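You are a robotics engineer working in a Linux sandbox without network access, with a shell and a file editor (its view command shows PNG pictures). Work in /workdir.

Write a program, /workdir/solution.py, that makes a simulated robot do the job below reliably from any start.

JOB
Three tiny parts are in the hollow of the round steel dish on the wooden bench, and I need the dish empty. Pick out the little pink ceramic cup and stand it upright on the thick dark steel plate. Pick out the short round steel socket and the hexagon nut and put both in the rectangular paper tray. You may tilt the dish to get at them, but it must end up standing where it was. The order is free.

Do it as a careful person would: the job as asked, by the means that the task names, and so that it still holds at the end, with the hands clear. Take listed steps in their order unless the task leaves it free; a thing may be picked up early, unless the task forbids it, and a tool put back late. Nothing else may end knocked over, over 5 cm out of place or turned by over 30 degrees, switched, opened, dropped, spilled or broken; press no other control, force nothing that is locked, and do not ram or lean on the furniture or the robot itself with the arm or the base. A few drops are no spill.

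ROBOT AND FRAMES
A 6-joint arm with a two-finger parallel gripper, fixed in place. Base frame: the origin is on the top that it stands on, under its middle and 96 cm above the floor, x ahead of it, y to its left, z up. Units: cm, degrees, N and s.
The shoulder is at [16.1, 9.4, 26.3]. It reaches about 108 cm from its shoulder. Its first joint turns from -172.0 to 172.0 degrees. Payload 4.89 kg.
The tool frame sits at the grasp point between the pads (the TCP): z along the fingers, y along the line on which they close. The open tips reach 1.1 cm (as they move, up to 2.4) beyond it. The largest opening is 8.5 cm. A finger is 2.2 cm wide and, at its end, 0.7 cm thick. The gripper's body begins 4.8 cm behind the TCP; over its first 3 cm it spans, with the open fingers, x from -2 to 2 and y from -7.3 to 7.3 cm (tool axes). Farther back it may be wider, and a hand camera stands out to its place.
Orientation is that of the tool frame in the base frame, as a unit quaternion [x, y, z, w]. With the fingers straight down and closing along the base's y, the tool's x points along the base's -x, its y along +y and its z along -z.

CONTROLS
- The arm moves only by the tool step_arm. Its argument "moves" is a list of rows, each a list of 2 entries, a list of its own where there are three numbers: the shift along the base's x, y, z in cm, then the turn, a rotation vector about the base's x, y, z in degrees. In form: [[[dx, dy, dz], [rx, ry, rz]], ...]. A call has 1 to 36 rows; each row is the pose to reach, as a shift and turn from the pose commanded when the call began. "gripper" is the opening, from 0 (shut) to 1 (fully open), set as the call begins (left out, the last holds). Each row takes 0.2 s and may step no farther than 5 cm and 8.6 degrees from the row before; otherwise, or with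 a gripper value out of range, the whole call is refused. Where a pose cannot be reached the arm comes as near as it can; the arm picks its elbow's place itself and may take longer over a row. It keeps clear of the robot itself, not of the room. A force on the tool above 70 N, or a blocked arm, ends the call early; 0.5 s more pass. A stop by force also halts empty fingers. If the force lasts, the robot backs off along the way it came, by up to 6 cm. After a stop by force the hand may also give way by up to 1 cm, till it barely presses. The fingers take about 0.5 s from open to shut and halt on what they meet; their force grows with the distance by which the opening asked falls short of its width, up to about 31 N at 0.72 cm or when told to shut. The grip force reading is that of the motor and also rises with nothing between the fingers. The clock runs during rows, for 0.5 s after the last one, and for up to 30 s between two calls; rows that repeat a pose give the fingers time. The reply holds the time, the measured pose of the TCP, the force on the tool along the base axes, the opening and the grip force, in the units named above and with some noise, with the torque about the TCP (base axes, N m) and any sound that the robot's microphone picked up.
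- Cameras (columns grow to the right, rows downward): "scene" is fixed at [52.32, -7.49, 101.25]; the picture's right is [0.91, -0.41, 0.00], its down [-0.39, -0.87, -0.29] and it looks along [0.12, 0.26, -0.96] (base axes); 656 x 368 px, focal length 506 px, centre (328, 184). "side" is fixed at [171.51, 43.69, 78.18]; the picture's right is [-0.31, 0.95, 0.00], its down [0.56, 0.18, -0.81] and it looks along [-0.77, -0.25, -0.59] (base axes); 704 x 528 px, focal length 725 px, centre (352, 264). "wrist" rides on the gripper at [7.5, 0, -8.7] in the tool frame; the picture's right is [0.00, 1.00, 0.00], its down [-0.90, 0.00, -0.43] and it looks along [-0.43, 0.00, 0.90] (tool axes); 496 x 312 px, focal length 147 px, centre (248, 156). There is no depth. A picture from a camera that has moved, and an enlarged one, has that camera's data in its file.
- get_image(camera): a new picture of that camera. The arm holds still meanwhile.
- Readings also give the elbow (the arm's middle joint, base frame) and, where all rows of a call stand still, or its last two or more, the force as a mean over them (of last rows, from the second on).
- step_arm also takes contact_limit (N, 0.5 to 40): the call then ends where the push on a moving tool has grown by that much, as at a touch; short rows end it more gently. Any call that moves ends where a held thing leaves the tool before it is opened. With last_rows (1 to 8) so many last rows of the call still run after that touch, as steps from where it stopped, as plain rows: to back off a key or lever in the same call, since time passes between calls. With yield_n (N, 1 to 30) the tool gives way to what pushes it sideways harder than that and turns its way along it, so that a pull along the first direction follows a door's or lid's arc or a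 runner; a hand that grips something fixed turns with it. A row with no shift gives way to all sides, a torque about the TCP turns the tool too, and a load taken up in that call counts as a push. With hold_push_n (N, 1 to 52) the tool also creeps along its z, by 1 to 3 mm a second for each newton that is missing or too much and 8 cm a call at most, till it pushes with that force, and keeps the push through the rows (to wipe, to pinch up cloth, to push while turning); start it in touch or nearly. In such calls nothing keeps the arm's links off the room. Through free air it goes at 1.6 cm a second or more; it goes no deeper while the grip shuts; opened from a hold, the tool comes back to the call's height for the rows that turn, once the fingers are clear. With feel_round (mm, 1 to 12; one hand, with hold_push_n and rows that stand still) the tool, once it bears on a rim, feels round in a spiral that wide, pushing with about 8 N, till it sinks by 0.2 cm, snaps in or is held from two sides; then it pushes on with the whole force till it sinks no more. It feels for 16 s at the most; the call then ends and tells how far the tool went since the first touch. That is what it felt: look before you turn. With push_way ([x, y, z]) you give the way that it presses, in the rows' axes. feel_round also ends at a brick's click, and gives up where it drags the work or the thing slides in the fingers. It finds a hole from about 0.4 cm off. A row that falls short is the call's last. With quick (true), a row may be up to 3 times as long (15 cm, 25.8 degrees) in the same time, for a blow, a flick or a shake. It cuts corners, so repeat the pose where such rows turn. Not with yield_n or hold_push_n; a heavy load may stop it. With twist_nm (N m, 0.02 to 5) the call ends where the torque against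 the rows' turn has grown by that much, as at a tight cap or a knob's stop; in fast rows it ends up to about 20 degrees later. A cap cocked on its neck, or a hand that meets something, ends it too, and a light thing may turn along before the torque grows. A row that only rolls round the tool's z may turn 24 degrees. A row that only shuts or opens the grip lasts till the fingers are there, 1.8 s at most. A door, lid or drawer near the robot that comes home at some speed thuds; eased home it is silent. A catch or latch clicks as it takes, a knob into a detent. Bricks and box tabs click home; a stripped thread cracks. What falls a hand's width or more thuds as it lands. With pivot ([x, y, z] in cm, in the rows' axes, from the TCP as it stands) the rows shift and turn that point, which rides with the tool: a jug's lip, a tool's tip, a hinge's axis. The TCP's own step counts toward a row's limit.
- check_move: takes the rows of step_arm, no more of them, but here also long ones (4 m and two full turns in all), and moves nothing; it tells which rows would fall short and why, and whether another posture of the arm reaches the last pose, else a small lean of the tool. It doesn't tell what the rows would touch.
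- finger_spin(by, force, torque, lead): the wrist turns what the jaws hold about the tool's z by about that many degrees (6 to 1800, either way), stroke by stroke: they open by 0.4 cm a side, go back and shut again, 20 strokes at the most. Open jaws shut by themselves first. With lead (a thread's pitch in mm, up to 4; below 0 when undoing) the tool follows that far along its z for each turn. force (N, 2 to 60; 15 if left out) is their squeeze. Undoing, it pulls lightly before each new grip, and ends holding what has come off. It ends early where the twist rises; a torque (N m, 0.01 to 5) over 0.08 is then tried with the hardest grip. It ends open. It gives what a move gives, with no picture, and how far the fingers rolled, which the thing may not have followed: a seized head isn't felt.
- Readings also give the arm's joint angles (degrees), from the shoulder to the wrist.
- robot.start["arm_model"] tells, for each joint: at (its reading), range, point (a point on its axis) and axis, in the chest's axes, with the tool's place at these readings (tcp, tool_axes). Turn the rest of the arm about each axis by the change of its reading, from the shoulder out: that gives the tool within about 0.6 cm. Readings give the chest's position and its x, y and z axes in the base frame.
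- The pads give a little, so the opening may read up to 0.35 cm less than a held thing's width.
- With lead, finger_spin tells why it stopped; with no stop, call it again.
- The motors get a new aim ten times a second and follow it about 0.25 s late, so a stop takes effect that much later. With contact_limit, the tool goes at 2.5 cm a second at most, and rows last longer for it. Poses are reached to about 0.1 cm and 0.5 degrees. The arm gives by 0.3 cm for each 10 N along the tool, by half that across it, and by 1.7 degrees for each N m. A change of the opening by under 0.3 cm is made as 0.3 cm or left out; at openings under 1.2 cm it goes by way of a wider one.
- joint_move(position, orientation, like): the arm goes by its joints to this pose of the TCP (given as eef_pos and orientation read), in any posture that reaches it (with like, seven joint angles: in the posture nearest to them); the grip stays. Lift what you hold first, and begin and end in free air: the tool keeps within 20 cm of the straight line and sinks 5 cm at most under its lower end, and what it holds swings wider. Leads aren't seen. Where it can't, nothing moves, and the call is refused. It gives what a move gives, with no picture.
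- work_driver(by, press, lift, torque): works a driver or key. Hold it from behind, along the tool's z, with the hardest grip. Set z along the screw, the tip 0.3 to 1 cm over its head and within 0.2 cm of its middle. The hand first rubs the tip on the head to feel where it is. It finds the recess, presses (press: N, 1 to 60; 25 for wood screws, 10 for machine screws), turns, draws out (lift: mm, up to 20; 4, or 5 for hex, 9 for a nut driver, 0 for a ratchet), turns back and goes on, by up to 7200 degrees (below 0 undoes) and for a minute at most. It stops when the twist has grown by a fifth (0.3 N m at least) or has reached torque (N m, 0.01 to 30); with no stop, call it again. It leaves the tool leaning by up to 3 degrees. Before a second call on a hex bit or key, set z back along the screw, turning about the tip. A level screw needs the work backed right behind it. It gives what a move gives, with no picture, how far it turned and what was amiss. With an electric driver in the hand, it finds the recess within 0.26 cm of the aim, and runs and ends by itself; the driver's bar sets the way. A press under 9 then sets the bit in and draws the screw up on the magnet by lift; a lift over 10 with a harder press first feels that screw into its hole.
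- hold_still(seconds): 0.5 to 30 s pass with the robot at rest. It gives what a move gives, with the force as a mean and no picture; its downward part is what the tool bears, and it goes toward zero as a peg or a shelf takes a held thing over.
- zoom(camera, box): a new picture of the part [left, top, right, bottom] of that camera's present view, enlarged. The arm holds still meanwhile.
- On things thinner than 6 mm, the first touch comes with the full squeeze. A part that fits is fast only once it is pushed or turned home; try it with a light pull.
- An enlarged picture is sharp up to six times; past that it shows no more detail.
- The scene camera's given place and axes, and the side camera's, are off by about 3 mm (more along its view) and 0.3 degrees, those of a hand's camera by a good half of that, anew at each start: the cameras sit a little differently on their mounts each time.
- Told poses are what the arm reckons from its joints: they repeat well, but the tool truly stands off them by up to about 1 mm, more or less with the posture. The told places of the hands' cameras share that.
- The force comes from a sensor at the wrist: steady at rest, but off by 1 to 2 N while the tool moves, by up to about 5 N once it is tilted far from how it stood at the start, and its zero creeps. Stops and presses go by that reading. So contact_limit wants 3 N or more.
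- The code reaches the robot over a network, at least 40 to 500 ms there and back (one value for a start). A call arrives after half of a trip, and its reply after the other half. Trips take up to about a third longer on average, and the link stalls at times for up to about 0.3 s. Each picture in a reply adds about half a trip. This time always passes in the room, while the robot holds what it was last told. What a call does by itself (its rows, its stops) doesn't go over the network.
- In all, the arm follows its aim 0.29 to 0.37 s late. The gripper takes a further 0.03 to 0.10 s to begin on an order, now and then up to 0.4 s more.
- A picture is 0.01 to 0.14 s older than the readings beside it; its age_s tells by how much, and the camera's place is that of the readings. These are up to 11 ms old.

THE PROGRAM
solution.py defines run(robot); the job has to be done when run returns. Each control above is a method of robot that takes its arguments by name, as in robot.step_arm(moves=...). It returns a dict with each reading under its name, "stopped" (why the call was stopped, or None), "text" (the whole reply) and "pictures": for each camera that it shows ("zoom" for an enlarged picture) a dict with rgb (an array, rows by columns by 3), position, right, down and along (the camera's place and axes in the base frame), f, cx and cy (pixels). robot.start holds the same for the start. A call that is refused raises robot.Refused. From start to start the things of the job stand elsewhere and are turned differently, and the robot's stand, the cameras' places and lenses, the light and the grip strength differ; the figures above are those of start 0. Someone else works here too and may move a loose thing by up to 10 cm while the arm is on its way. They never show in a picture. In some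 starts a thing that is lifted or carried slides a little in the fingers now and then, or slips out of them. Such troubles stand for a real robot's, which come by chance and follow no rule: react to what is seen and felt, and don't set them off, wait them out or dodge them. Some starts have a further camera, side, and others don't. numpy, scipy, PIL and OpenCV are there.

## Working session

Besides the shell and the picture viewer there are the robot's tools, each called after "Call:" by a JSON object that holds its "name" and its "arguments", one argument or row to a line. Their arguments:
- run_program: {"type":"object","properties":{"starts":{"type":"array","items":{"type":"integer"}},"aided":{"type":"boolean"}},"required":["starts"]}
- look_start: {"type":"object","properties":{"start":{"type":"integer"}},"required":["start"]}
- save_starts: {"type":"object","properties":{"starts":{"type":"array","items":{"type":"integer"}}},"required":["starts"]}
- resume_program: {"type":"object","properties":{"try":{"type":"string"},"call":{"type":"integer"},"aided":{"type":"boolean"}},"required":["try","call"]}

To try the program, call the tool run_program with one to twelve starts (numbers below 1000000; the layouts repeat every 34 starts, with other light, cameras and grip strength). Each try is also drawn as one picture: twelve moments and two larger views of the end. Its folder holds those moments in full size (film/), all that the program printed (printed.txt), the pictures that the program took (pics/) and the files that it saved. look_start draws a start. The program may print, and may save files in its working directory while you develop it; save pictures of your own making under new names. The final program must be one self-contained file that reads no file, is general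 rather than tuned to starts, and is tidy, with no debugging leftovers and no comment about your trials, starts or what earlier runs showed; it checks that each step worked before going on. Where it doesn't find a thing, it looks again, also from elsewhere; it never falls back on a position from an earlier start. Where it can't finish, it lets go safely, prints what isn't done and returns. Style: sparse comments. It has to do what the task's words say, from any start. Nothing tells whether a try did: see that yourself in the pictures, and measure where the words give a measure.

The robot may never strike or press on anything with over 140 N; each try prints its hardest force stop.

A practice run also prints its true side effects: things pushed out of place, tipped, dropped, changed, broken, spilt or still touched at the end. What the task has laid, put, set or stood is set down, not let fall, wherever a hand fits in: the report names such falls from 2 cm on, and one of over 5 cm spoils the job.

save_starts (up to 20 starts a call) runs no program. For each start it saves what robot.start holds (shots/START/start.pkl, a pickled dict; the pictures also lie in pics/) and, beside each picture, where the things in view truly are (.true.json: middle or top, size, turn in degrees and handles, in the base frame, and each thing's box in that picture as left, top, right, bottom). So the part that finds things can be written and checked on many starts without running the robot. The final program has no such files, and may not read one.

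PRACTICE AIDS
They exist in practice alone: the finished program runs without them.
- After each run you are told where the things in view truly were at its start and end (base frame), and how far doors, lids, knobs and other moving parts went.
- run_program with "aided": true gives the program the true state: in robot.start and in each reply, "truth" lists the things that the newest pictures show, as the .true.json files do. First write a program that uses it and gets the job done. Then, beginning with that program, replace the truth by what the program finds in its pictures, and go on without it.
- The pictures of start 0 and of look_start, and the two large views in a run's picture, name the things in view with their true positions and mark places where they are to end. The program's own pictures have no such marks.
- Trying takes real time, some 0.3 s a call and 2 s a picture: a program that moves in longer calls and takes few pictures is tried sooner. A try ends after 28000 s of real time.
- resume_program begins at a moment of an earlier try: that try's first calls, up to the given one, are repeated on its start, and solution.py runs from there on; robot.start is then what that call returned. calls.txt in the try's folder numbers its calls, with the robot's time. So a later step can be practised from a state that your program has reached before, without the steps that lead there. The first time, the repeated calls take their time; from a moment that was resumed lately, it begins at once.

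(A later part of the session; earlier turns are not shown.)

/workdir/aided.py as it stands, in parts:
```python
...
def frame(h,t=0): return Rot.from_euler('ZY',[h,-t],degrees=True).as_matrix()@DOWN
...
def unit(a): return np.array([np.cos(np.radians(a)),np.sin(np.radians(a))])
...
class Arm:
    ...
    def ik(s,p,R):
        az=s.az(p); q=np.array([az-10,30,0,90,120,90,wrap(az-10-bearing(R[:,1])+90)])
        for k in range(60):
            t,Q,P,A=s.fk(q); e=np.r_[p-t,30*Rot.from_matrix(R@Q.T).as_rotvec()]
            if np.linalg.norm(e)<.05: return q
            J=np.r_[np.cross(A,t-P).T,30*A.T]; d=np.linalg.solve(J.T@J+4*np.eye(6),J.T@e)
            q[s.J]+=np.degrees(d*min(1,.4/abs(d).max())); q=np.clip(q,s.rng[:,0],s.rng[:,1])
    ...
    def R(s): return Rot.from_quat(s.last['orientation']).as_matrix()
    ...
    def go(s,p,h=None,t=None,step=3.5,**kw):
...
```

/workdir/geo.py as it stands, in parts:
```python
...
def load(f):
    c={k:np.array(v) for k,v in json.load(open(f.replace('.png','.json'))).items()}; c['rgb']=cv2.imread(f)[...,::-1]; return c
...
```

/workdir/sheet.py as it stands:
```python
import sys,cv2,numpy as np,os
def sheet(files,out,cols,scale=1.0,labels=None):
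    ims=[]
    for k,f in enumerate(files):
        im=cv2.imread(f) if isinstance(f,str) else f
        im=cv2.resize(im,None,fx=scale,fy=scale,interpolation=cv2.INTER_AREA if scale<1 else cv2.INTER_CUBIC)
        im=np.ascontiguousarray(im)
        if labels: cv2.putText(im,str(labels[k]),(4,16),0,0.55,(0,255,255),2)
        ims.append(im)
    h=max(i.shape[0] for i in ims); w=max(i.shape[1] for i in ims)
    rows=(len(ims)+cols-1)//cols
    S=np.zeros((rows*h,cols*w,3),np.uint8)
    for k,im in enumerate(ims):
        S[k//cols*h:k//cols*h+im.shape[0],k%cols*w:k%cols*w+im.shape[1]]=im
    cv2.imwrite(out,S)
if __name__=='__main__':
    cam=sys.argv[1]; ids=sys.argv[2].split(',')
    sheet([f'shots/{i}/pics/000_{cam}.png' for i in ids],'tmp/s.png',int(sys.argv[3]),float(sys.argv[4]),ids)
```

Call:
{"name": "run_program", "arguments": {
  "starts": [2,6,9,10,14,18],
  "aided": true
}}

```text
start 2: the program ran to its end; ended at 141 s after 77 calls; force stops 0; side effects: none; picture: runs/005_start2/film.png
truly, at the start (base frame, cm): ceramic nozzle middle [85.1, 17.0, -4.2], turned 0.0 degrees; thick steel plate middle [105.4, 12.6, -7.4], turned -93.0 degrees; socket middle [91.1, 15.0, -5.2], turned 0.0 degrees; paper tray middle [54.6, 18.4, -5.5], turned -139.0 degrees; nut middle [86.1, 12.0, -6.2], turned 0.0 degrees
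truly, at the end (base frame, cm): ceramic nozzle middle [102.8, 7.3, -4.4], turned 33.0 degrees; thick steel plate middle [105.4, 12.6, -7.4], turned -93.0 degrees; socket middle [87.6, 17.8, -5.2], turned 5.0 degrees; paper tray middle [55.4, 19.0, -5.5], turned -139.0 degrees; nut middle [54.3, 20.3, -7.2], turned -109.0 degrees; steel parts dish middle [88.1, 15.0, -5.9], turned 0.0 degrees; measuring jug middle [123.0, 10.6, -0.7], turned 180.0 degrees
.7  [] [87.6, 17.8, -5.2, 0]
   73.2 [57.62 14.93  2.5 ] [57.56, 15.0, 2.52] [0.0, -0.1, 0.3] 0.0 26.1  [] [87.6, 17.8, -5.2, 0]
   75.4 [55.65 17.19  1.  ] [55.69, 17.15, 1.04] [-0.1, -0.3, -0.2] 0.0 26.8  [] [87.6, 17.8, -5.2, 0]
   78.1 [55.65 17.19 -3.2 ] [55.66, 17.17, -3.28] [-0.1, -0.1, 0.1] 0.0 26.1  [] [87.6, 17.8, -5.2, 0]
   81.1 [55.65 17.19 -5.7 ] [55.71, 17.22, -5.22] [-0.3, -0.3, 0.8] 0.0 25.6 stopped in row 10: the force on the tool changed by as much as was asked; the commanded po [] [87.6, 17.8, -5.2, 0]
   !!MOVED paper tray [54.6, 18.4, -5.5] -139.0 -> [55.4, 19.0, -5.5] -139.0 0 t 81.1
   83.1 [55.71 17.22 -5.22] [55.71, 17.22, -5.22] [-0.1, -0.3, 0.2] 3.0 0.1  [] [87.6, 17.8, -5.2, 0]
   86.0 [55.71 17.22  4.  ] [55.62, 17.21, 3.97] [-0.3, -0.1, -0.2] 3.0 0.0  [] 
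   88.0 [55.62 17.21  3.97] [55.62, 17.21, 3.97] [-0.5, 0.2, -0.2] 8.52 0.0  [] 
   91.8 [60.53 20.97  4.3 ] [60.55, 20.97, 4.33] [-0.5, -0.1, 0.1] 8.52 0.0  [] 
nut
   94.1 [60.55 20.97  4.33] [60.55, 20.97, 4.33] [-0.6, -0.1, 0.0] 8.52 0.1  [] 
   97.8 [93.51 15.99  4.3 ] [93.52, 16.03, 4.26] [-0.2, -0.4, -0.2] 8.52 0.0  [] 
h 58.513275735978084 t 0
   101.6 [86.1 12.   3. ] [86.12, 11.96, 3.0] [0.1, -0.1, 0.2] 3.2 0.0  [] 
   103.9 [86.1 12.   0. ] [86.07, 11.95, 0.06] [-0.4, -0.4, 0.1] 3.2 0.1  [] 
   106.8 [86.1 12.  -4. ] [86.09, 12.01, -3.97] [-0.2, -0.6, 0.0] 3.2 0.1  [] 
   108.6 [86.09 12.01 -3.97] [86.16, 12.02, -3.96] [-0.2, -0.4, 2.2] 1.64 32.1  [] 
   111.4 [86.16 12.02  2.5 ] [86.12, 12.03, 2.42] [-0.3, 0.2, -0.4] 1.64 31.8  [] [86.1, 12.0, 0.2, 0]
   117.2 [56.32 17.94  2.5 ] [56.3, 17.98, 2.52] [0.4, -0.4, -0.2] 1.6 32.0  [] [56.2, 18.1, 0.1, 1]
   119.5 [54.35 20.21  1.  ] [54.39, 20.13, 1.01] [-0.4, -0.2, 0.0] 1.6 31.8  [] [54.3, 20.2, -1.4, 0]
   122.1 [54.35 20.21 -3.2 ] [54.29, 20.28, -3.22] [-0.2, -0.3, 0.1] 1.6 31.8  [] [54.3, 20.3, -5.6, 0]
   124.8 [54.35 20.21 -5.7 ] [54.39, 20.19, -4.81] [0.0, -0.2, 0.7] 1.6 31.9 stopped in row 9: the force on the tool changed by as much as was asked; the commanded pos [] [54.3, 20.2, -7.2, 0]
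   126.6 [54.39 20.19 -4.81] [54.38, 20.19, -4.81] [-0.3, 0.0, 0.0] 3.04 0.0  [] [54.3, 20.3, -7.2, 0]
   129.2 [54.38 20.19  4.  ] [54.35, 20.22, 4.01] [-0.4, 0.3, -0.1] 3.04 0.0  [] 
   131.4 [54.35 20.22  4.01] [54.35, 20.22, 4.0] [-0.2, 0.1, -0.4] 8.48 0.1  [] 
   135.3 [60.53 20.97  4.3 ] [60.49, 20.98, 4.37] [-0.3, 0.7, -0.4] 8.48 0.0  [] 
   139.7 [93.51 15.99  4.3 ] [93.55, 16.0, 4.24] [-0.5, 0.0, 0.1] 8.48 0.0  []

start 6: the program ran to its end; ended at 111 s after 77 calls; force stops 0; side effects: none; picture: runs/005_start6/film.png
truly, at the start (base frame, cm): ceramic nozzle middle [91.0, 12.0, -4.2], turned 0.0 degrees; thick steel plate middle [109.4, 7.7, -7.4], turned -92.0 degrees; socket middle [97.0, 10.0, -5.2], turned 0.0 degrees; paper tray middle [55.0, 0.9, -5.5], turned -98.0 degrees; nut middle [92.0, 7.0, -6.2], turned 0.0 degrees
truly, at the end (base frame, cm): ceramic nozzle middle [106.9, 2.3, -4.4], turned 33.0 degrees; thick steel plate middle [109.4, 7.7, -7.4], turned -92.0 degrees; socket middle [92.4, 13.2, -5.2], turned -2.0 degrees; paper tray middle [55.2, 1.9, -5.5], turned -97.0 degrees; nut middle [53.5, 2.2, -7.2], turned -68.0 degrees; steel parts dish middle [94.0, 10.0, -5.9], turned 0.0 degrees; measuring jug middle [129.0, 5.6, -0.7], turned 180.0 degrees
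  2.5 ] [97.01, 9.97, 2.5] [-0.3, 0.6, -0.5] 0.0 28.1  [] [92.4, 13.2, -5.2, 0]
   59.9 [59.56  0.26  2.5 ] [59.56, 0.26, 2.53] [-0.4, 0.0, -0.4] 0.0 27.5  [] [92.4, 13.2, -5.2, 0]
   61.4 [56.58  0.68  1.  ] [56.6, 0.66, 0.99] [0.1, -0.2, -0.3] 0.0 27.4  [] [92.4, 13.2, -5.2, 0]
   63.4 [56.58  0.68 -3.2 ] [56.58, 0.66, -3.16] [0.4, 0.0, 0.1] 0.0 27.6  [] [92.4, 13.2, -5.2, 0]
   66.0 [56.58  0.68 -5.7 ] [56.54, 0.66, -5.19] [0.2, 0.6, 0.6] 0.0 27.8 stopped in row 10: the force on the tool changed by as much as was asked; the commanded po [] [92.4, 13.2, -5.2, 0]
   !!MOVED paper tray [55.0, 0.9, -5.5] -97.0 -> [55.2, 1.9, -5.5] -97.0 0 t 66.0
   67.5 [56.54  0.66 -5.19] [56.54, 0.66, -5.2] [0.1, 0.4, -0.2] 2.99 0.0  [] [92.4, 13.2, -5.2, 0]
   70.1 [56.54  0.66  4.  ] [56.55, 0.67, 4.03] [0.4, 0.5, -1.0] 2.99 0.1  [] 
   71.9 [56.55  0.67  4.03] [56.55, 0.67, 4.02] [0.4, 0.3, -0.9] 8.53 0.1  [] 
   73.3 [60.7   2.11  4.3 ] [60.68, 2.17, 4.26] [-0.4, 0.5, -1.1] 8.53 0.1  [] 
nut
   74.8 [60.68  2.17  4.26] [60.78, 2.13, 4.29] [-0.3, 0.3, -0.7] 8.53 0.0  [] 
   78.6 [100.85  10.78   5.73] [100.81, 10.85, 5.69] [-0.1, 0.2, -1.3] 8.53 0.1  [] 
h 54.64619518416407 t 0
   81.7 [92.  7.  3.] [92.01, 6.92, 3.06] [0.9, -0.3, 0.0] 3.25 0.2  [] 
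   83.3 [92.  7.  0.] [92.0, 7.05, -0.03] [0.1, 0.0, -0.4] 3.25 0.0  [] 
   85.8 [92.  7. -4.] [91.97, 6.93, -3.98] [-0.2, 0.0, 0.2] 3.25 0.1  [] 
   87.4 [91.97  6.93 -3.98] [91.98, 6.92, -3.96] [0.2, -0.3, 0.2] 1.65 37.3  [] 
   89.6 [91.98  6.92  2.5 ] [91.99, 6.96, 2.51] [-0.6, 0.0, -1.4] 1.65 37.9  [] [91.9, 6.9, 0.3, 0]
   93.1 [56.59  1.73  2.5 ] [56.6, 1.75, 2.46] [0.0, 0.3, -0.7] 1.65 37.7  [] [56.4, 1.8, 0.2, 0]
   94.7 [53.61  2.09  1.  ] [53.58, 2.03, 1.03] [0.4, -0.4, 0.0] 1.65 37.9  [] [53.5, 2.1, -1.2, 0]
   96.6 [53.61  2.09 -3.2 ] [53.64, 2.1, -3.22] [0.6, 0.0, -0.6] 1.65 38.7  [] [53.5, 2.1, -5.4, 0]
   99.1 [53.61  2.09 -5.7 ] [53.64, 2.1, -5.0] [0.4, 0.0, -0.4] 1.65 37.8 stopped in row 9: the force on the tool changed by as much as was asked; the commanded pos [] [53.5, 2.2, -7.2, 0]
   100.7 [53.64  2.1  -5.  ] [53.64, 2.1, -5.0] [0.1, 0.5, -1.4] 3.04 0.0  [] [53.5, 2.2, -7.2, 0]
   103.2 [53.64  2.1   4.  ] [53.64, 2.13, 3.99] [-0.3, 0.3, -0.5] 3.04 0.0  [] 
   105.0 [53.64  2.13  3.99] [53.64, 2.13, 3.98] [-0.2, 0.2, -0.7] 8.53 0.0  [] 
   106.5 [60.7   2.11  4.3 ] [60.72, 2.13, 4.3] [-0.2, 0.2, -0.8] 8.53 0.0  [] 
   110.5 [100.85  10.78   5.73] [100.82, 10.78, 5.69] [-0.3, -0.3, -1.3] 8.53 0.0  []

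start 9: the program ran to its end; ended at 113 s after 77 calls; force stops 0; side effects: none; picture: runs/005_start9/film.png
truly, at the start (base frame, cm): ceramic nozzle middle [82.3, 12.0, -4.2], turned 0.0 degrees; thick steel plate middle [109.5, 18.1, -7.4], turned -177.0 degrees; socket middle [88.3, 10.0, -5.2], turned 0.0 degrees; paper tray middle [47.9, -5.2, -5.5], turned 126.0 degrees; nut middle [83.3, 7.0, -6.2], turned 0.0 degrees; steel parts dish middle [85.3, 10.0, -5.9], turned 0.0 degrees
truly, at the end (base frame, cm): ceramic nozzle middle [104.2, 15.4, -4.4], turned 40.0 degrees; thick steel plate middle [109.5, 18.1, -7.4], turned -177.0 degrees; socket middle [46.0, -5.2, -6.2], turned 39.0 degrees; paper tray middle [47.2, -4.3, -5.5], turned 126.0 degrees; nut middle [85.8, 13.4, -6.2], turned 7.0 degrees; steel parts dish middle [85.3, 10.0, -5.9], turned 0.0 degrees; right fitting bench drawer middle [82.8, 4.6, -21.9], slid to 0.0 (shut 0.0, open 38.5); measuring jug middle [120.3, 5.6, -0.7], turned 180.0 degrees
truly, parts that move: right fitting bench drawer slides from 0 (shut) to 385 (open) mm: 0 at the start, 0 to 0 on the way, 0 at the end
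 0.9, 1]
   60.4 [46.61 -6.14  1.  ] [46.68, -6.15, 0.98] [0.0, -0.1, -0.2] 1.85 44.0  [] [46.7, -6.1, -0.6, 0]
   62.4 [46.61 -6.14 -3.2 ] [46.57, -6.13, -3.24] [0.2, -0.2, 0.0] 1.85 43.5  [] [46.6, -6.1, -4.8, 0]
   64.7 [46.61 -6.14 -5.7 ] [46.62, -6.11, -4.59] [0.3, 0.0, 1.5] 1.85 43.9 stopped in row 8: the force on the tool changed by as much as was asked; the commanded pos [] [46.6, -6.1, -6.2, 0]
   66.2 [46.62 -6.11 -4.59] [46.62, -6.11, -4.6] [0.4, -0.2, 0.4] 3.0 0.1  [] [46.6, -6.1, -6.2, 0]
   68.6 [46.62 -6.11  4.  ] [46.57, -6.11, 3.99] [0.1, 0.0, 0.0] 3.05 0.0  [] 
   70.3 [46.57 -6.11  3.99] [46.57, -6.11, 3.97] [-0.3, 0.0, 0.0] 8.51 0.0  [] 
   72.9 [53.36 -5.88  4.3 ] [53.38, -5.88, 4.33] [-0.2, -0.1, -0.3] 8.51 0.1  [] 
nut
   74.5 [53.38 -5.88  4.33] [53.38, -5.9, 4.33] [-0.1, 0.0, 0.2] 8.51 0.0  [] 
   78.5 [90.76 10.69  4.3 ] [90.74, 10.74, 4.26] [-0.3, 0.0, 0.3] 8.51 0.1  [] 
h 55.16702713259529 t 0
   81.6 [83.3  7.   3. ] [83.35, 6.91, 3.04] [0.2, 0.0, 0.0] 3.19 0.0  [] 
   83.2 [83.3  7.   0. ] [83.27, 7.02, 0.0] [0.6, 0.2, 0.3] 3.19 0.2  [] 
   !!MOVED nut [83.3, 7.0, -6.2] 0.0 -> [85.8, 13.4, -6.2] 7.0 0 t 83.2
   85.7 [83.3  7.  -4. ] [83.33, 7.03, -4.0] [-0.7, -0.2, -0.3] 3.19 0.1  [] 
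   87.3 [83.33  7.03 -4.  ] [83.33, 7.03, -4.0] [-0.5, -0.3, -0.3] 0.0 33.8  [] 
   89.5 [83.33  7.03  2.5 ] [83.3, 7.02, 2.48] [-0.2, -0.4, -0.2] 0.0 34.5  [] [85.8, 13.4, -6.2, 0]
   93.0 [51.62 -2.5   2.5 ] [51.65, -2.5, 2.55] [0.3, 0.0, -0.2] 0.0 34.7  [] [85.8, 13.4, -6.2, 0]
   94.6 [49.19 -4.26  1.  ] [49.18, -4.27, 0.99] [0.3, -0.2, 0.0] 0.0 34.3  [] [85.8, 13.4, -6.2, 0]
   96.6 [49.19 -4.26 -3.2 ] [49.2, -4.26, -3.21] [-0.2, -0.1, 0.2] 0.0 34.8  [] [85.8, 13.4, -6.2, 0]
   99.3 [49.19 -4.26 -5.7 ] [49.19, -4.24, -5.21] [-0.4, 0.4, 0.8] 0.0 34.3 stopped in row 10: the force on the tool changed by as much as was asked; the commanded po [] [85.8, 13.4, -6.2, 0]
   !!MOVED socket [46.6, -6.1, -6.2] 39.0 -> [46.0, -5.2, -6.2] 39.0 0 t 99.3
   !!MOVED paper tray [47.9, -5.2, -5.5] 126.0 -> [47.2, -4.3, -5.5] 126.0 0 t 99.3
   101.0 [49.19 -4.24 -5.21] [49.18, -4.24, -5.21] [-0.1, 0.2, 0.4] 3.0 0.0  [] [85.8, 13.4, -6.2, 0]
   103.6 [49.18 -4.24  4.  ] [49.18, -4.24, 3.98] [0.0, -0.3, -0.4] 3.0 0.0  [] 
   105.4 [49.18 -4.24  3.98] [49.19, -4.26, 3.96] [-0.3, 0.1, -0.5] 8.48 0.0  [] 
   107.9 [52.67 -4.87  4.3 ] [52.64, -4.82, 4.31] [-0.3, 0.3, 0.0] 8.48 0.1  [] 
   112.1 [90.76 10.69  4.3 ] [90.76, 10.66, 4.3] [-0.9, 0.3, -0.1] 8.48 0.1  []

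start 10: the program ran to its end; ended at 111 s after 77 calls; force stops 0; side effects: none; picture: runs/005_start10/film.png
truly, at the start (base frame, cm): ceramic nozzle middle [41.4, -10.3, 3.8], turned -45.0 degrees; thick steel plate middle [56.8, -25.2, 0.6], turned -124.0 degrees; socket middle [44.3, -16.0, 2.8], turned -45.0 degrees; paper tray middle [37.3, 7.7, 2.5], turned -100.0 degrees; nut middle [38.6, -14.6, 1.8], turned -45.0 degrees; steel parts dish middle [42.1, -13.8, 2.1], turned -45.0 degrees
truly, at the end (base frame, cm): ceramic nozzle middle [55.1, -23.5, 3.6], turned 6.0 degrees; thick steel plate middle [56.8, -25.2, 0.6], turned -124.0 degrees; socket middle [38.8, 7.5, 1.8], turned -12.0 degrees; paper tray middle [37.3, 7.7, 2.5], turned -100.0 degrees; nut middle [35.7, 8.0, 0.8], turned -70.0 degrees; steel parts dish middle [42.1, -13.8, 2.1], turned -45.0 degrees; right fitting bench drawer middle [33.5, -12.8, -13.9], slid to 0.0 (shut 0.0, open 38.5); measuring jug middle [63.8, -41.7, 7.3], turned 135.0 degrees
truly, parts that move: right fitting bench drawer slides from 0 (shut) to 385 (open) mm: 0 at the start, 0 to 0 on the way, 0 at the end
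25.7  [] 
   56.7 [ 44.27 -15.98  10.5 ] [44.3, -15.98, 10.51] [-0.2, -0.1, -0.6] 1.83 26.1  [] [44.3, -16.0, 8.9, 0]
   59.7 [41.83  6.9  10.5 ] [41.77, 6.89, 10.44] [0.4, -0.1, -0.7] 1.83 25.7  [] [41.8, 6.9, 8.8, 0]
   61.4 [38.88  7.42  9.  ] [38.94, 7.43, 9.04] [-0.1, -0.6, 0.4] 1.83 25.6  [] [38.9, 7.4, 7.4, 0]
   63.4 [38.88  7.42  4.8 ] [38.83, 7.38, 4.83] [-0.3, -0.2, 0.1] 1.83 25.7  [] [38.8, 7.4, 3.3, 0]
   65.7 [38.88  7.42  2.3 ] [38.86, 7.47, 3.36] [-0.5, -0.1, 3.0] 1.83 25.3 stopped in row 8: the force on the tool changed by as much as was asked; the commanded pos [] [38.9, 7.5, 1.8, 0]
   67.3 [38.86  7.47  3.36] [38.85, 7.48, 3.36] [-0.2, -0.3, 0.1] 3.04 0.1  [] [38.8, 7.5, 1.8, 0]
   69.8 [38.85  7.48 12.  ] [38.84, 7.51, 12.03] [0.0, -0.3, -0.1] 3.04 0.0  [] 
   71.6 [38.84  7.51 12.03] [38.84, 7.51, 12.03] [-0.3, -0.5, 0.1] 8.53 0.1  [] 
   73.8 [42.64  9.01 12.3 ] [42.67, 8.94, 12.3] [-0.7, -0.5, 0.0] 8.53 0.0  [] 
nut
   75.6 [42.67  8.94 12.3 ] [42.67, 8.93, 12.3] [-0.6, -0.6, 0.1] 8.53 0.0  [] 
   78.6 [ 47.24 -15.76  12.3 ] [47.22, -15.76, 12.3] [-0.3, 0.1, 0.0] 8.53 0.0  [] 
h 15.881201349459243 t 0
   81.5 [ 38.6 -14.6  11. ] [38.61, -14.53, 10.99] [0.3, -0.6, 0.3] 3.19 0.0  [] 
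   83.1 [ 38.6 -14.6   8. ] [38.59, -14.62, 7.99] [0.0, -0.2, 0.6] 3.19 0.1  [] 
   85.8 [ 38.6 -14.6   4. ] [38.61, -14.63, 4.01] [-0.3, -0.2, -0.1] 3.19 0.0  [] 
   87.4 [ 38.61 -14.63   4.01] [38.61, -14.62, 4.01] [0.2, -0.3, 0.1] 1.59 25.7  [] 
   89.8 [ 38.61 -14.62  10.5 ] [38.61, -14.63, 10.47] [-0.1, -0.2, -0.9] 1.59 25.8  [] [38.6, -14.6, 8.3, 1]
   92.7 [38.68  7.46 10.5 ] [38.72, 7.49, 10.48] [-0.6, -0.5, -0.4] 1.59 25.7  [] [38.7, 7.5, 8.3, 0]
   94.4 [35.72  7.98  9.  ] [35.67, 7.96, 9.0] [0.0, 0.0, 0.1] 1.59 26.0  [] [35.7, 7.9, 6.8, 1]
   96.5 [35.72  7.98  4.8 ] [35.69, 7.94, 4.86] [0.0, -0.4, -0.1] 1.59 25.4  [] [35.7, 8.0, 2.7, 0]
   99.1 [35.72  7.98  2.3 ] [35.76, 7.95, 2.98] [-0.7, 0.0, 2.7] 1.59 26.2 stopped in row 9: the force on the tool changed by as much as was asked; the commanded pos [] [35.8, 7.9, 0.8, 0]
   100.7 [35.76  7.95  2.98] [35.75, 7.95, 2.98] [-0.7, -0.2, 0.1] 3.04 0.2  [] [35.7, 8.0, 0.8, 0]
   103.2 [35.75  7.95 12.  ] [35.74, 8.0, 12.01] [-0.5, -0.2, -0.5] 3.04 0.1  [] 
   105.0 [35.74  8.   12.01] [35.74, 8.0, 11.99] [-0.3, -0.1, -0.6] 8.53 0.0  [] 
   107.0 [42.64  9.01 12.3 ] [42.7, 9.04, 12.33] [-0.8, 0.2, 0.0] 8.53 0.1  [] 
   110.3 [ 47.24 -15.76  12.3 ] [47.19, -15.8, 12.3] [-0.4, 0.1, -0.2] 8.53 0.2  []

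start 14: the program crashed; ended at 67 s after 48 calls; force stops 0; side effects: socket is still touched; picture: runs/005_start14/film.png
truly, at the start (base frame, cm): ceramic nozzle middle [21.9, -26.4, 3.8], turned -90.0 degrees; thick steel plate middle [31.1, -50.4, 0.6], turned 67.0 degrees; socket middle [19.9, -32.4, 2.8], turned -90.0 degrees; paper tray middle [31.7, 1.1, 2.5], turned -180.0 degrees; nut middle [16.9, -27.4, 1.8], turned -90.0 degrees
truly, at the end (base frame, cm): ceramic nozzle middle [33.0, -51.8, 3.6], turned -33.0 degrees; thick steel plate middle [31.1, -50.4, 0.6], turned 67.0 degrees; socket middle [31.9, -4.8, 8.9], turned -93.0 degrees; paper tray middle [31.7, 1.1, 2.5], turned -180.0 degrees; nut middle [16.9, -27.4, 1.8], turned -90.0 degrees; steel parts dish middle [19.9, -29.4, 2.1], turned -90.0 degrees
6 -34.37  12.3 ] [22.22, -34.38, 12.2] [0.2, 0.0, -0.1] 8.47 0.0  [] 
h -86.654262425101 t 0
   51.0 [ 19.9 -32.4  11. ] [19.91, -32.4, 11.04] [0.3, -0.4, 0.2] 3.15 0.0  [] 
   52.7 [ 19.9 -32.4   8.4] [19.91, -32.4, 8.4] [-0.1, -0.1, 0.7] 3.15 0.1  [] 
   55.3 [ 19.9 -32.4   4.4] [19.91, -32.4, 4.39] [0.2, -0.1, 0.4] 3.15 0.1  [] 
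   56.9 [ 19.91 -32.4    4.39] [19.9, -32.4, 4.39] [-0.2, -0.3, 0.5] 1.85 24.1  [] 
   59.2 [ 19.9 -32.4  10.5] [19.9, -32.38, 10.5] [0.0, 0.0, 0.1] 1.85 23.8  [] [19.9, -32.4, 8.9, 1]
   62.9 [31.7 -3.5 10.5] [31.89, -4.81, 10.49] [-0.1, -0.5, 0.4] 1.85 24.3  ["out of reach, approached as far as the arm can: row 13 (row 13: the arm would meet the robot's body; short by 1.3 cm and 0.0 degrees)"] [31.9, -4.8, 8.9, 0]
   64.3 [31.7 -0.5  9. ] [31.89, -4.83, 10.49] [0.2, -0.6, 0.1] 1.85 23.7  ["out of reach, approached as far as the arm can: row 1 (row 1: the arm would meet the robot's body; short by 2.3 cm and 0.0 degrees)"] [31.9, -4.8, 8.9, 0]
   65.6 [31.7 -0.5  4.8] [31.89, -4.83, 10.49] [0.1, -0.2, 0.2] 1.85 23.5  ["out of reach, approached as far as the arm can: row 1 (row 1: the arm would meet the robot's body; short by 1.0 cm and 0.0 degrees)"] [31.9, -4.8, 8.9, 0]
   66.8 [31.7 -0.5  2.3] [31.89, -4.83, 10.49] [0.3, -0.3, 0.2] 1.85 24.5  ["out of reach, approached as far as the arm can: row 2 (row 2: the arm would meet the robot's body; short by 0.4 cm and 0.0 degrees)"] [31.9, -4.8, 8.9, 0]
Traceback (most recent call last):
  File "solution.py", line 73, in run
    try: job(a)
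         ~~~^^^
  File "solution.py", line 125, in job
    a.go(p+[0,0,1.5],step=1.5); a.go(p-[0,0,1],step=.3,contact_limit=3); a.grip(3.0); a.held=None
                                ~~~~^^^^^^^^^^^^^^^^^^^^^^^^^^^^^^^^^^^
  File "solution.py", line 60, in go
    return s.follow(path,**kw)
           ~~~~~~~~^^^^^^^^^^^
  File "solution.py", line 45, in follow
    s.last=s.note(s.r.step_arm(moves=rows+rows[-1:],**kw)); r=s.last
                  ~~~~~~~~~~~~^^^^^^^^^^^^^^^^^^^^^^^^^^^
Refused: row 1 steps farther than a row can; nothing moved

start 18: the program crashed; ended at 39 s after 27 calls; force stops 1, the hardest at 79 N; side effects: nozzle is still touched; picture: runs/005_start18/film.png
truly, at the start (base frame, cm): ceramic nozzle middle [61.2, -17.0, 3.8], turned -180.0 degrees; thick steel plate middle [19.4, -27.6, 0.6], turned -161.0 degrees; socket middle [55.2, -15.0, 2.8], turned -180.0 degrees; paper tray middle [78.5, -15.0, 2.5], turned -28.0 degrees; nut middle [60.2, -12.0, 1.8], turned -180.0 degrees; measuring jug middle [23.3, -10.6, 7.3], turned 0.0 degrees
truly, at the end (base frame, cm): ceramic nozzle middle [38.5, -25.9, 9.8], turned 168.0 degrees; thick steel plate middle [19.4, -27.6, 0.6], turned -161.0 degrees; socket middle [55.2, -15.0, 2.8], turned 180.0 degrees; paper tray middle [78.5, -15.0, 2.5], turned -28.0 degrees; nut middle [60.2, -12.0, 1.8], turned 180.0 degrees; measuring jug middle [23.2, -10.6, 7.3], turned 0.0 degrees; steel parts dish middle [58.2, -15.0, 2.1], turned 180.0 degrees; right fitting bench drawer middle [42.3, -9.6, -13.9], slid to 0.0 (shut 0.0, open 38.5)
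truly, parts that move: right fitting bench drawer slides from 0 (shut) to 385 (open) mm: 0 at the start, 0 to 0 on the way, 0 at the end
 0.7, 0.1] 8.51 0.0  [] 
h -37.12023566778715 t 40
   23.7 [ 60.69 -16.61  11.  ] [60.7, -16.53, 11.06] [-0.2, 1.1, 2.4] 3.2 0.0  [] 
   25.4 [ 60.69 -16.61   8.47] [60.69, -16.65, 8.42] [0.0, 0.5, 3.0] 3.2 0.0  [] 
   28.0 [ 60.69 -16.61   4.47] [60.65, -16.64, 4.44] [0.0, 0.5, 2.2] 3.2 0.0  [] 
   29.7 [ 60.65 -16.64   4.44] [60.65, -16.64, 4.43] [-0.2, 0.7, 2.6] 1.76 29.9  [] 
   31.9 [ 60.65 -16.64  10.5 ] [60.66, -16.68, 10.51] [-0.3, 0.2, 1.7] 1.76 30.0  [] [61.1, -17.1, 9.8, 0]
   35.0 [ 16.49 -20.16  10.5 ] [38.27, -25.36, 10.56] [-0.1, 0.1, 2.5] 1.76 29.9  ["out of reach, approached as far as the arm can: row 10 (row 10: the arm would meet the robot's body; short by 3.0 cm and 2.0 degrees)"] [38.7, -25.9, 9.9, 0]
   36.3 [ 18.79 -24.6    9.  ] [38.29, -25.36, 10.57] [0.0, 0.2, 2.4] 1.76 30.2  ["out of reach, approached as far as the arm can: row 1 (row 1: the arm would meet the robot's body; short by 2.4 cm and 2.0 degrees)"] [38.7, -25.9, 9.9, 0]
   37.6 [ 18.79 -24.6    5.77] [38.29, -25.36, 10.57] [0.0, 0.0, 2.2] 1.76 29.6  ["out of reach, approached as far as the arm can: row 1 (row 1: the arm would meet the robot's body; short by 1.1 cm and 0.0 degrees)"] [38.7, -25.9, 9.9, 0]
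   39.0 [ 18.79 -24.6    3.27] [38.07, -25.41, 10.46] [-0.5, 0.5, 2.8] 1.76 29.7  ["out of reach, approached as far as the arm can: row 3 (row 3: the arm would meet the robot's body; short by 0.5 cm and 0.0 degrees)"] [38.5, -25.9, 9.8, 0]
Traceback (most recent call last):
  File "solution.py", line 73, in run
    try: job(a)
         ~~~^^^
  File "solution.py", line 125, in job
    a.go(p+[0,0,1.5],step=1.5); a.go(p-[0,0,1],step=.3,contact_limit=3); a.grip(3.0); a.held=None
                                ~~~~^^^^^^^^^^^^^^^^^^^^^^^^^^^^^^^^^^^
  File "solution.py", line 60, in go
    return s.follow(path,**kw)
           ~~~~~~~~^^^^^^^^^^^
  File "solution.py", line 45, in follow
    s.last=s.note(s.r.step_arm(moves=rows+rows[-1:],**kw)); r=s.last
                  ~~~~~~~~~~~~^^^^^^^^^^^^^^^^^^^^^^^^^^^
Refused: row 1 steps farther than a row can; nothing moved
```

```bash
cd /workdir; head -14 runs/005_start18/printed.txt | cut -c1-230; grep -h MOVED runs/005_*/printed.txt; ls runs/005_start2
```

```text
   4.3 [36.75 25.59 35.31] [35.94, 24.38, 35.12] [-0.8, -0.6, 0.1] 8.51 0.6 stopped in row 17: the force on the tool passed its limit at 79 N (the readings are from a [] 
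   6.4 [35.94 24.38 35.12] [35.93, 24.24, 35.14] [-1.5, -5.1, 3.9] 8.51 0.2  [] 
   11.7 [ 63.49 -16.52  25.3 ] [63.37, -16.5, 25.2] [0.0, 0.4, 0.5] 8.51 0.0  [] 
ceramic nozzle
   13.4 [ 63.37 -16.5   25.2 ] [63.37, -16.5, 25.2] [0.2, 0.5, 0.5] 8.51 0.0  [] 
   15.6 [ 63.49 -16.52  12.3 ] [63.53, -16.54, 12.36] [-0.2, 0.1, 0.9] 8.51 0.0  [] 
   19.1 [ 62.16 -11.18  12.3 ] [62.19, -11.2, 12.26] [0.7, 0.7, 0.1] 8.51 0.0  [] 
h -37.12023566778715 t 40
   23.7 [ 60.69 -16.61  11.  ] [60.7, -16.53, 11.06] [-0.2, 1.1, 2.4] 3.2 0.0  [] 
   25.4 [ 60.69 -16.61   8.47] [60.69, -16.65, 8.42] [0.0, 0.5, 3.0] 3.2 0.0  [] 
   28.0 [ 60.69 -16.61   4.47] [60.65, -16.64, 4.44] [0.0, 0.5, 2.2] 3.2 0.0  [] 
   29.7 [ 60.65 -16.64   4.44] [60.65, -16.64, 4.43] [-0.2, 0.7, 2.6] 1.76 29.9  [] 
   31.9 [ 60.65 -16.64  10.5 ] [60.66, -16.68, 10.51] [-0.3, 0.2, 1.7] 1.76 30.0  [] [61.1, -17.1, 9.8, 0]
   35.0 [ 16.49 -20.16  10.5 ] [38.27, -25.36, 10.56] [-0.1, 0.1, 2.5] 1.76 29.9  ["out of reach, approached as far as the arm can: row 10 (row 10: the arm would meet the robot's body; short by 3.0 cm and 2.0 degrees)"] [38.7, -25
   !!MOVED socket [91.1, 15.0, -5.2] 0.0 -> [87.6, 17.8, -5.2] 5.0 0 t 58.5
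   !!MOVED paper tray [54.6, 18.4, -5.5] -139.0 -> [55.4, 19.0, -5.5] -139.0 0 t 81.1
   !!MOVED socket [97.0, 10.0, -5.2] 0.0 -> [92.4, 13.2, -5.2] -2.0 0 t 48.1
   !!MOVED paper tray [55.0, 0.9, -5.5] -97.0 -> [55.2, 1.9, -5.5] -97.0 0 t 66.0
   !!MOVED nut [83.3, 7.0, -6.2] 0.0 -> [85.8, 13.4, -6.2] 7.0 0 t 83.2
   !!MOVED socket [46.6, -6.1, -6.2] 39.0 -> [46.0, -5.2, -6.2] 39.0 0 t 99.3
   !!MOVED paper tray [47.9, -5.2, -5.5] 126.0 -> [47.2, -4.3, -5.5] 126.0 0 t 99.3
calls.txt
film
film.png
log.pkl
pics
printed.txt
solution.py
```

View /workdir/runs/005_start18/film.png

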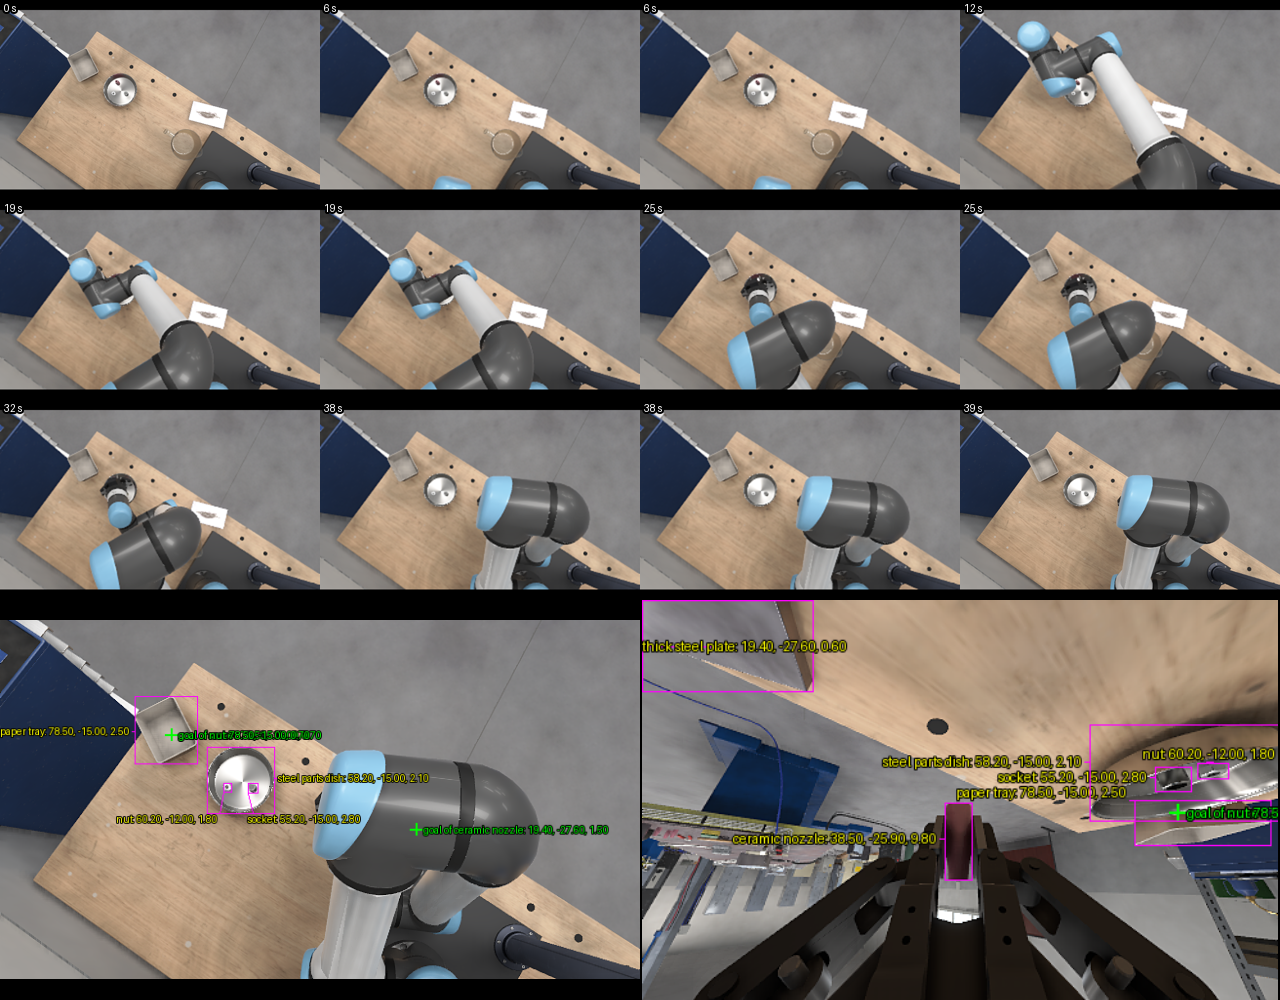

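```bash
cd /workdir; python3 - <<'E'
s=open('aided.py').read()
s=s[:s.index('def job')]+'''
import re
def job(a):
    a.go([50,-10,22],-13,0)
    out=open('reach.txt','w')
    for az in (2,-50):
      for z in (3.3,10,16):
        for lean in (0,10,20):
          line=[]
          for dh in (0,45,90,135,160,-45,-90,-135,-170):
            p0,R0=a.p,a.R
            def pose(r,z,dh,lean): return np.r_[a.hub+r*unit(az),z],Rot.from_rotvec(np.r_[unit(az+90),0]*np.radians(lean)).as_matrix()@frame(az+dh)
            path=[pose(45,22,dh/2,0),pose(45,z,dh,lean)]+[pose(r,z,dh,lean) for r in range(40,14,-1)]
            rows=[[(p-p0).tolist(),Rot.from_matrix(R@R0.T).as_rotvec(degrees=True).tolist()] for p,R in path]
            try: t=a.r.check_move(moves=rows)['text']
            except a.r.Refused as e: line.append('ref'); continue
            m=re.search(r'\\(row (\\d+): ([^;]*)',t)
            if not m: line.append('all'); continue
            k=int(m.group(1)); r=40-(k-3)+1
            q=a.ik(*pose(r,z,dh,lean))
            line.append('%d%s/%s'%(r,'B' if 'body' in m.group(2) else m.group(2)[:8].replace(' ',''),'-' if q is None else int(q[3])))
          print(az,z,lean,*line,file=out)
    print(t); print(a.r.check_move(moves=[[[1,0,0],[0,0,0]]])['text'])
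'''
open('solution.py','w').write(s)
E
```

```text
(no output)
```

Call:
{"name": "run_program", "arguments": {
  "starts": [14]
}}

```text
start 14: the program ran to its end; ended at 37 s after 164 calls; force stops 0; side effects: none; picture: runs/006_start14/film.png
truly, at the start (base frame, cm): ceramic nozzle middle [21.9, -26.4, 3.8], turned -90.0 degrees; thick steel plate middle [31.1, -50.4, 0.6], turned 67.0 degrees; socket middle [19.9, -32.4, 2.8], turned -90.0 degrees; paper tray middle [31.7, 1.1, 2.5], turned -180.0 degrees; nut middle [16.9, -27.4, 1.8], turned -90.0 degrees
truly, at the end (base frame, cm): ceramic nozzle middle [21.9, -26.4, 3.8], turned -90.0 degrees; thick steel plate middle [31.1, -50.4, 0.6], turned 67.0 degrees; socket middle [19.9, -32.4, 2.8], turned -90.0 degrees; paper tray middle [31.7, 1.1, 2.5], turned -180.0 degrees; nut middle [16.9, -27.4, 1.8], turned -90.0 degrees; steel parts dish middle [19.9, -29.4, 2.1], turned -90.0 degrees
   2.1 [ 50. -10.  22.] [50.06, -10.03, 22.03] [-0.2, 0.2, 0.3] 8.51 0.1  [] 
would fall short: row 2, 3, 4, 5, 6, 7, 8, 9, 10, 11, 12, 13, 14, 15, 16, 17, 18, 19, 20, 21, 22, 23, 24, 25, 26, 27, 28 (row 2: joint 6 at its end (1 is at the shoulder); short by 0.7 cm and 31.0 degrees; no clear posture reaches the last pose from here; it does with the tool turned by [-11.0, 9.0, 5.0] degrees about the base axes)
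every row is in reach
```

```bash
cd /workdir; cat runs/006_start14/reach.txt
```

```text
2 3.3 0 29B/158 29B/158 29B/158 29B/158 42joint6/- 29B/158 29B/158 29B/158 29B/158
2 3.3 10 24B/159 24B/159 24B/159 24B/159 41joint6/- 24B/159 24B/159 24B/159 24B/159
2 3.3 20 20B/158 20B/158 20B/158 20B/158 37joint6/- 20B/158 20B/158 20B/158 20B/158
2 10 0 27B/158 27B/158 27B/158 27B/158 41joint6/- 27B/158 27B/158 27B/158 27B/158
2 10 10 22B/158 22B/158 22B/158 22B/158 41joint6/- 22B/158 22B/158 22B/158 22B/158
2 10 20 17B/159 17B/159 17B/159 17B/159 37joint6/- 17B/159 17B/159 17B/159 17B/159
2 16 0 22B/158 22B/158 22B/158 22B/158 41joint6/- 23B/157 22B/158 22B/158 22B/158
2 16 10 17B/157 18B/156 17B/157 17B/157 41joint6/- 20B/154 17B/157 19B/155 18B/156
2 16 20 all 16B/153 all all 37joint6/- 17B/152 all 16B/153 all
-50 3.3 0 28B/159 29B/158 29B/158 29B/158 42joint6/- 29B/158 29B/158 29B/158 42joint6/137
-50 3.3 10 24B/159 24B/159 24B/159 26B/155 41joint6/- 26B/155 24B/159 24B/159 42joint6/130
-50 3.3 20 23B/153 20B/158 22B/155 25B/150 37joint6/- 25B/150 22B/155 20B/158 42joint6/122
-50 10 0 27B/158 27B/158 27B/158 27B/158 41joint6/- 27B/158 27B/158 27B/158 42joint6/135
-50 10 10 22B/158 22B/158 22B/158 23B/157 41joint6/- 23B/157 22B/158 22B/158 42joint6/128
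-50 10 20 22B/151 18B/157 17B/159 23B/150 37joint6/- 23B/150 17B/159 18B/157 42joint6/121
-50 16 0 22B/158 22B/158 22B/158 22B/158 41joint6/- 23B/157 22B/158 22B/158 42joint6/132
-50 16 10 17B/157 18B/156 17B/157 17B/157 41joint6/- 20B/154 17B/157 19B/155 42joint6/125
-50 16 20 all 16B/153 all all 37joint6/- 17B/152 all 16B/153 42joint6/118
```

```bash
cd /workdir; cat > showlog.py <<'E'
import pickle,sys,numpy as np
from sheet import sheet
def show(runs,tags,cols,scale):
    ims=[];lab=[]
    for r in runs:
        for e in pickle.load(open(f'runs/{r}/log.pkl','rb')):
            if any(e['tag']==t or (t.endswith('*') and e['tag'].startswith(t[:-1])) for t in tags):
                ims.append(list(e['pics'].values())[0]['rgb'][...,::-1]);lab.append(r[4:]+' '+e['tag'])
    sheet(ims,'tmp/s.png',cols,scale,lab)
if __name__=='__main__': show(sys.argv[1].split(','),sys.argv[2].split(','),int(sys.argv[3]),float(sys.argv[4]))
E
python3 showlog.py 005_start6,005_start10 'high,dish,dish60,hover*,held_*,at_*,after*' 5 0.8
```

```text
(no output)
```

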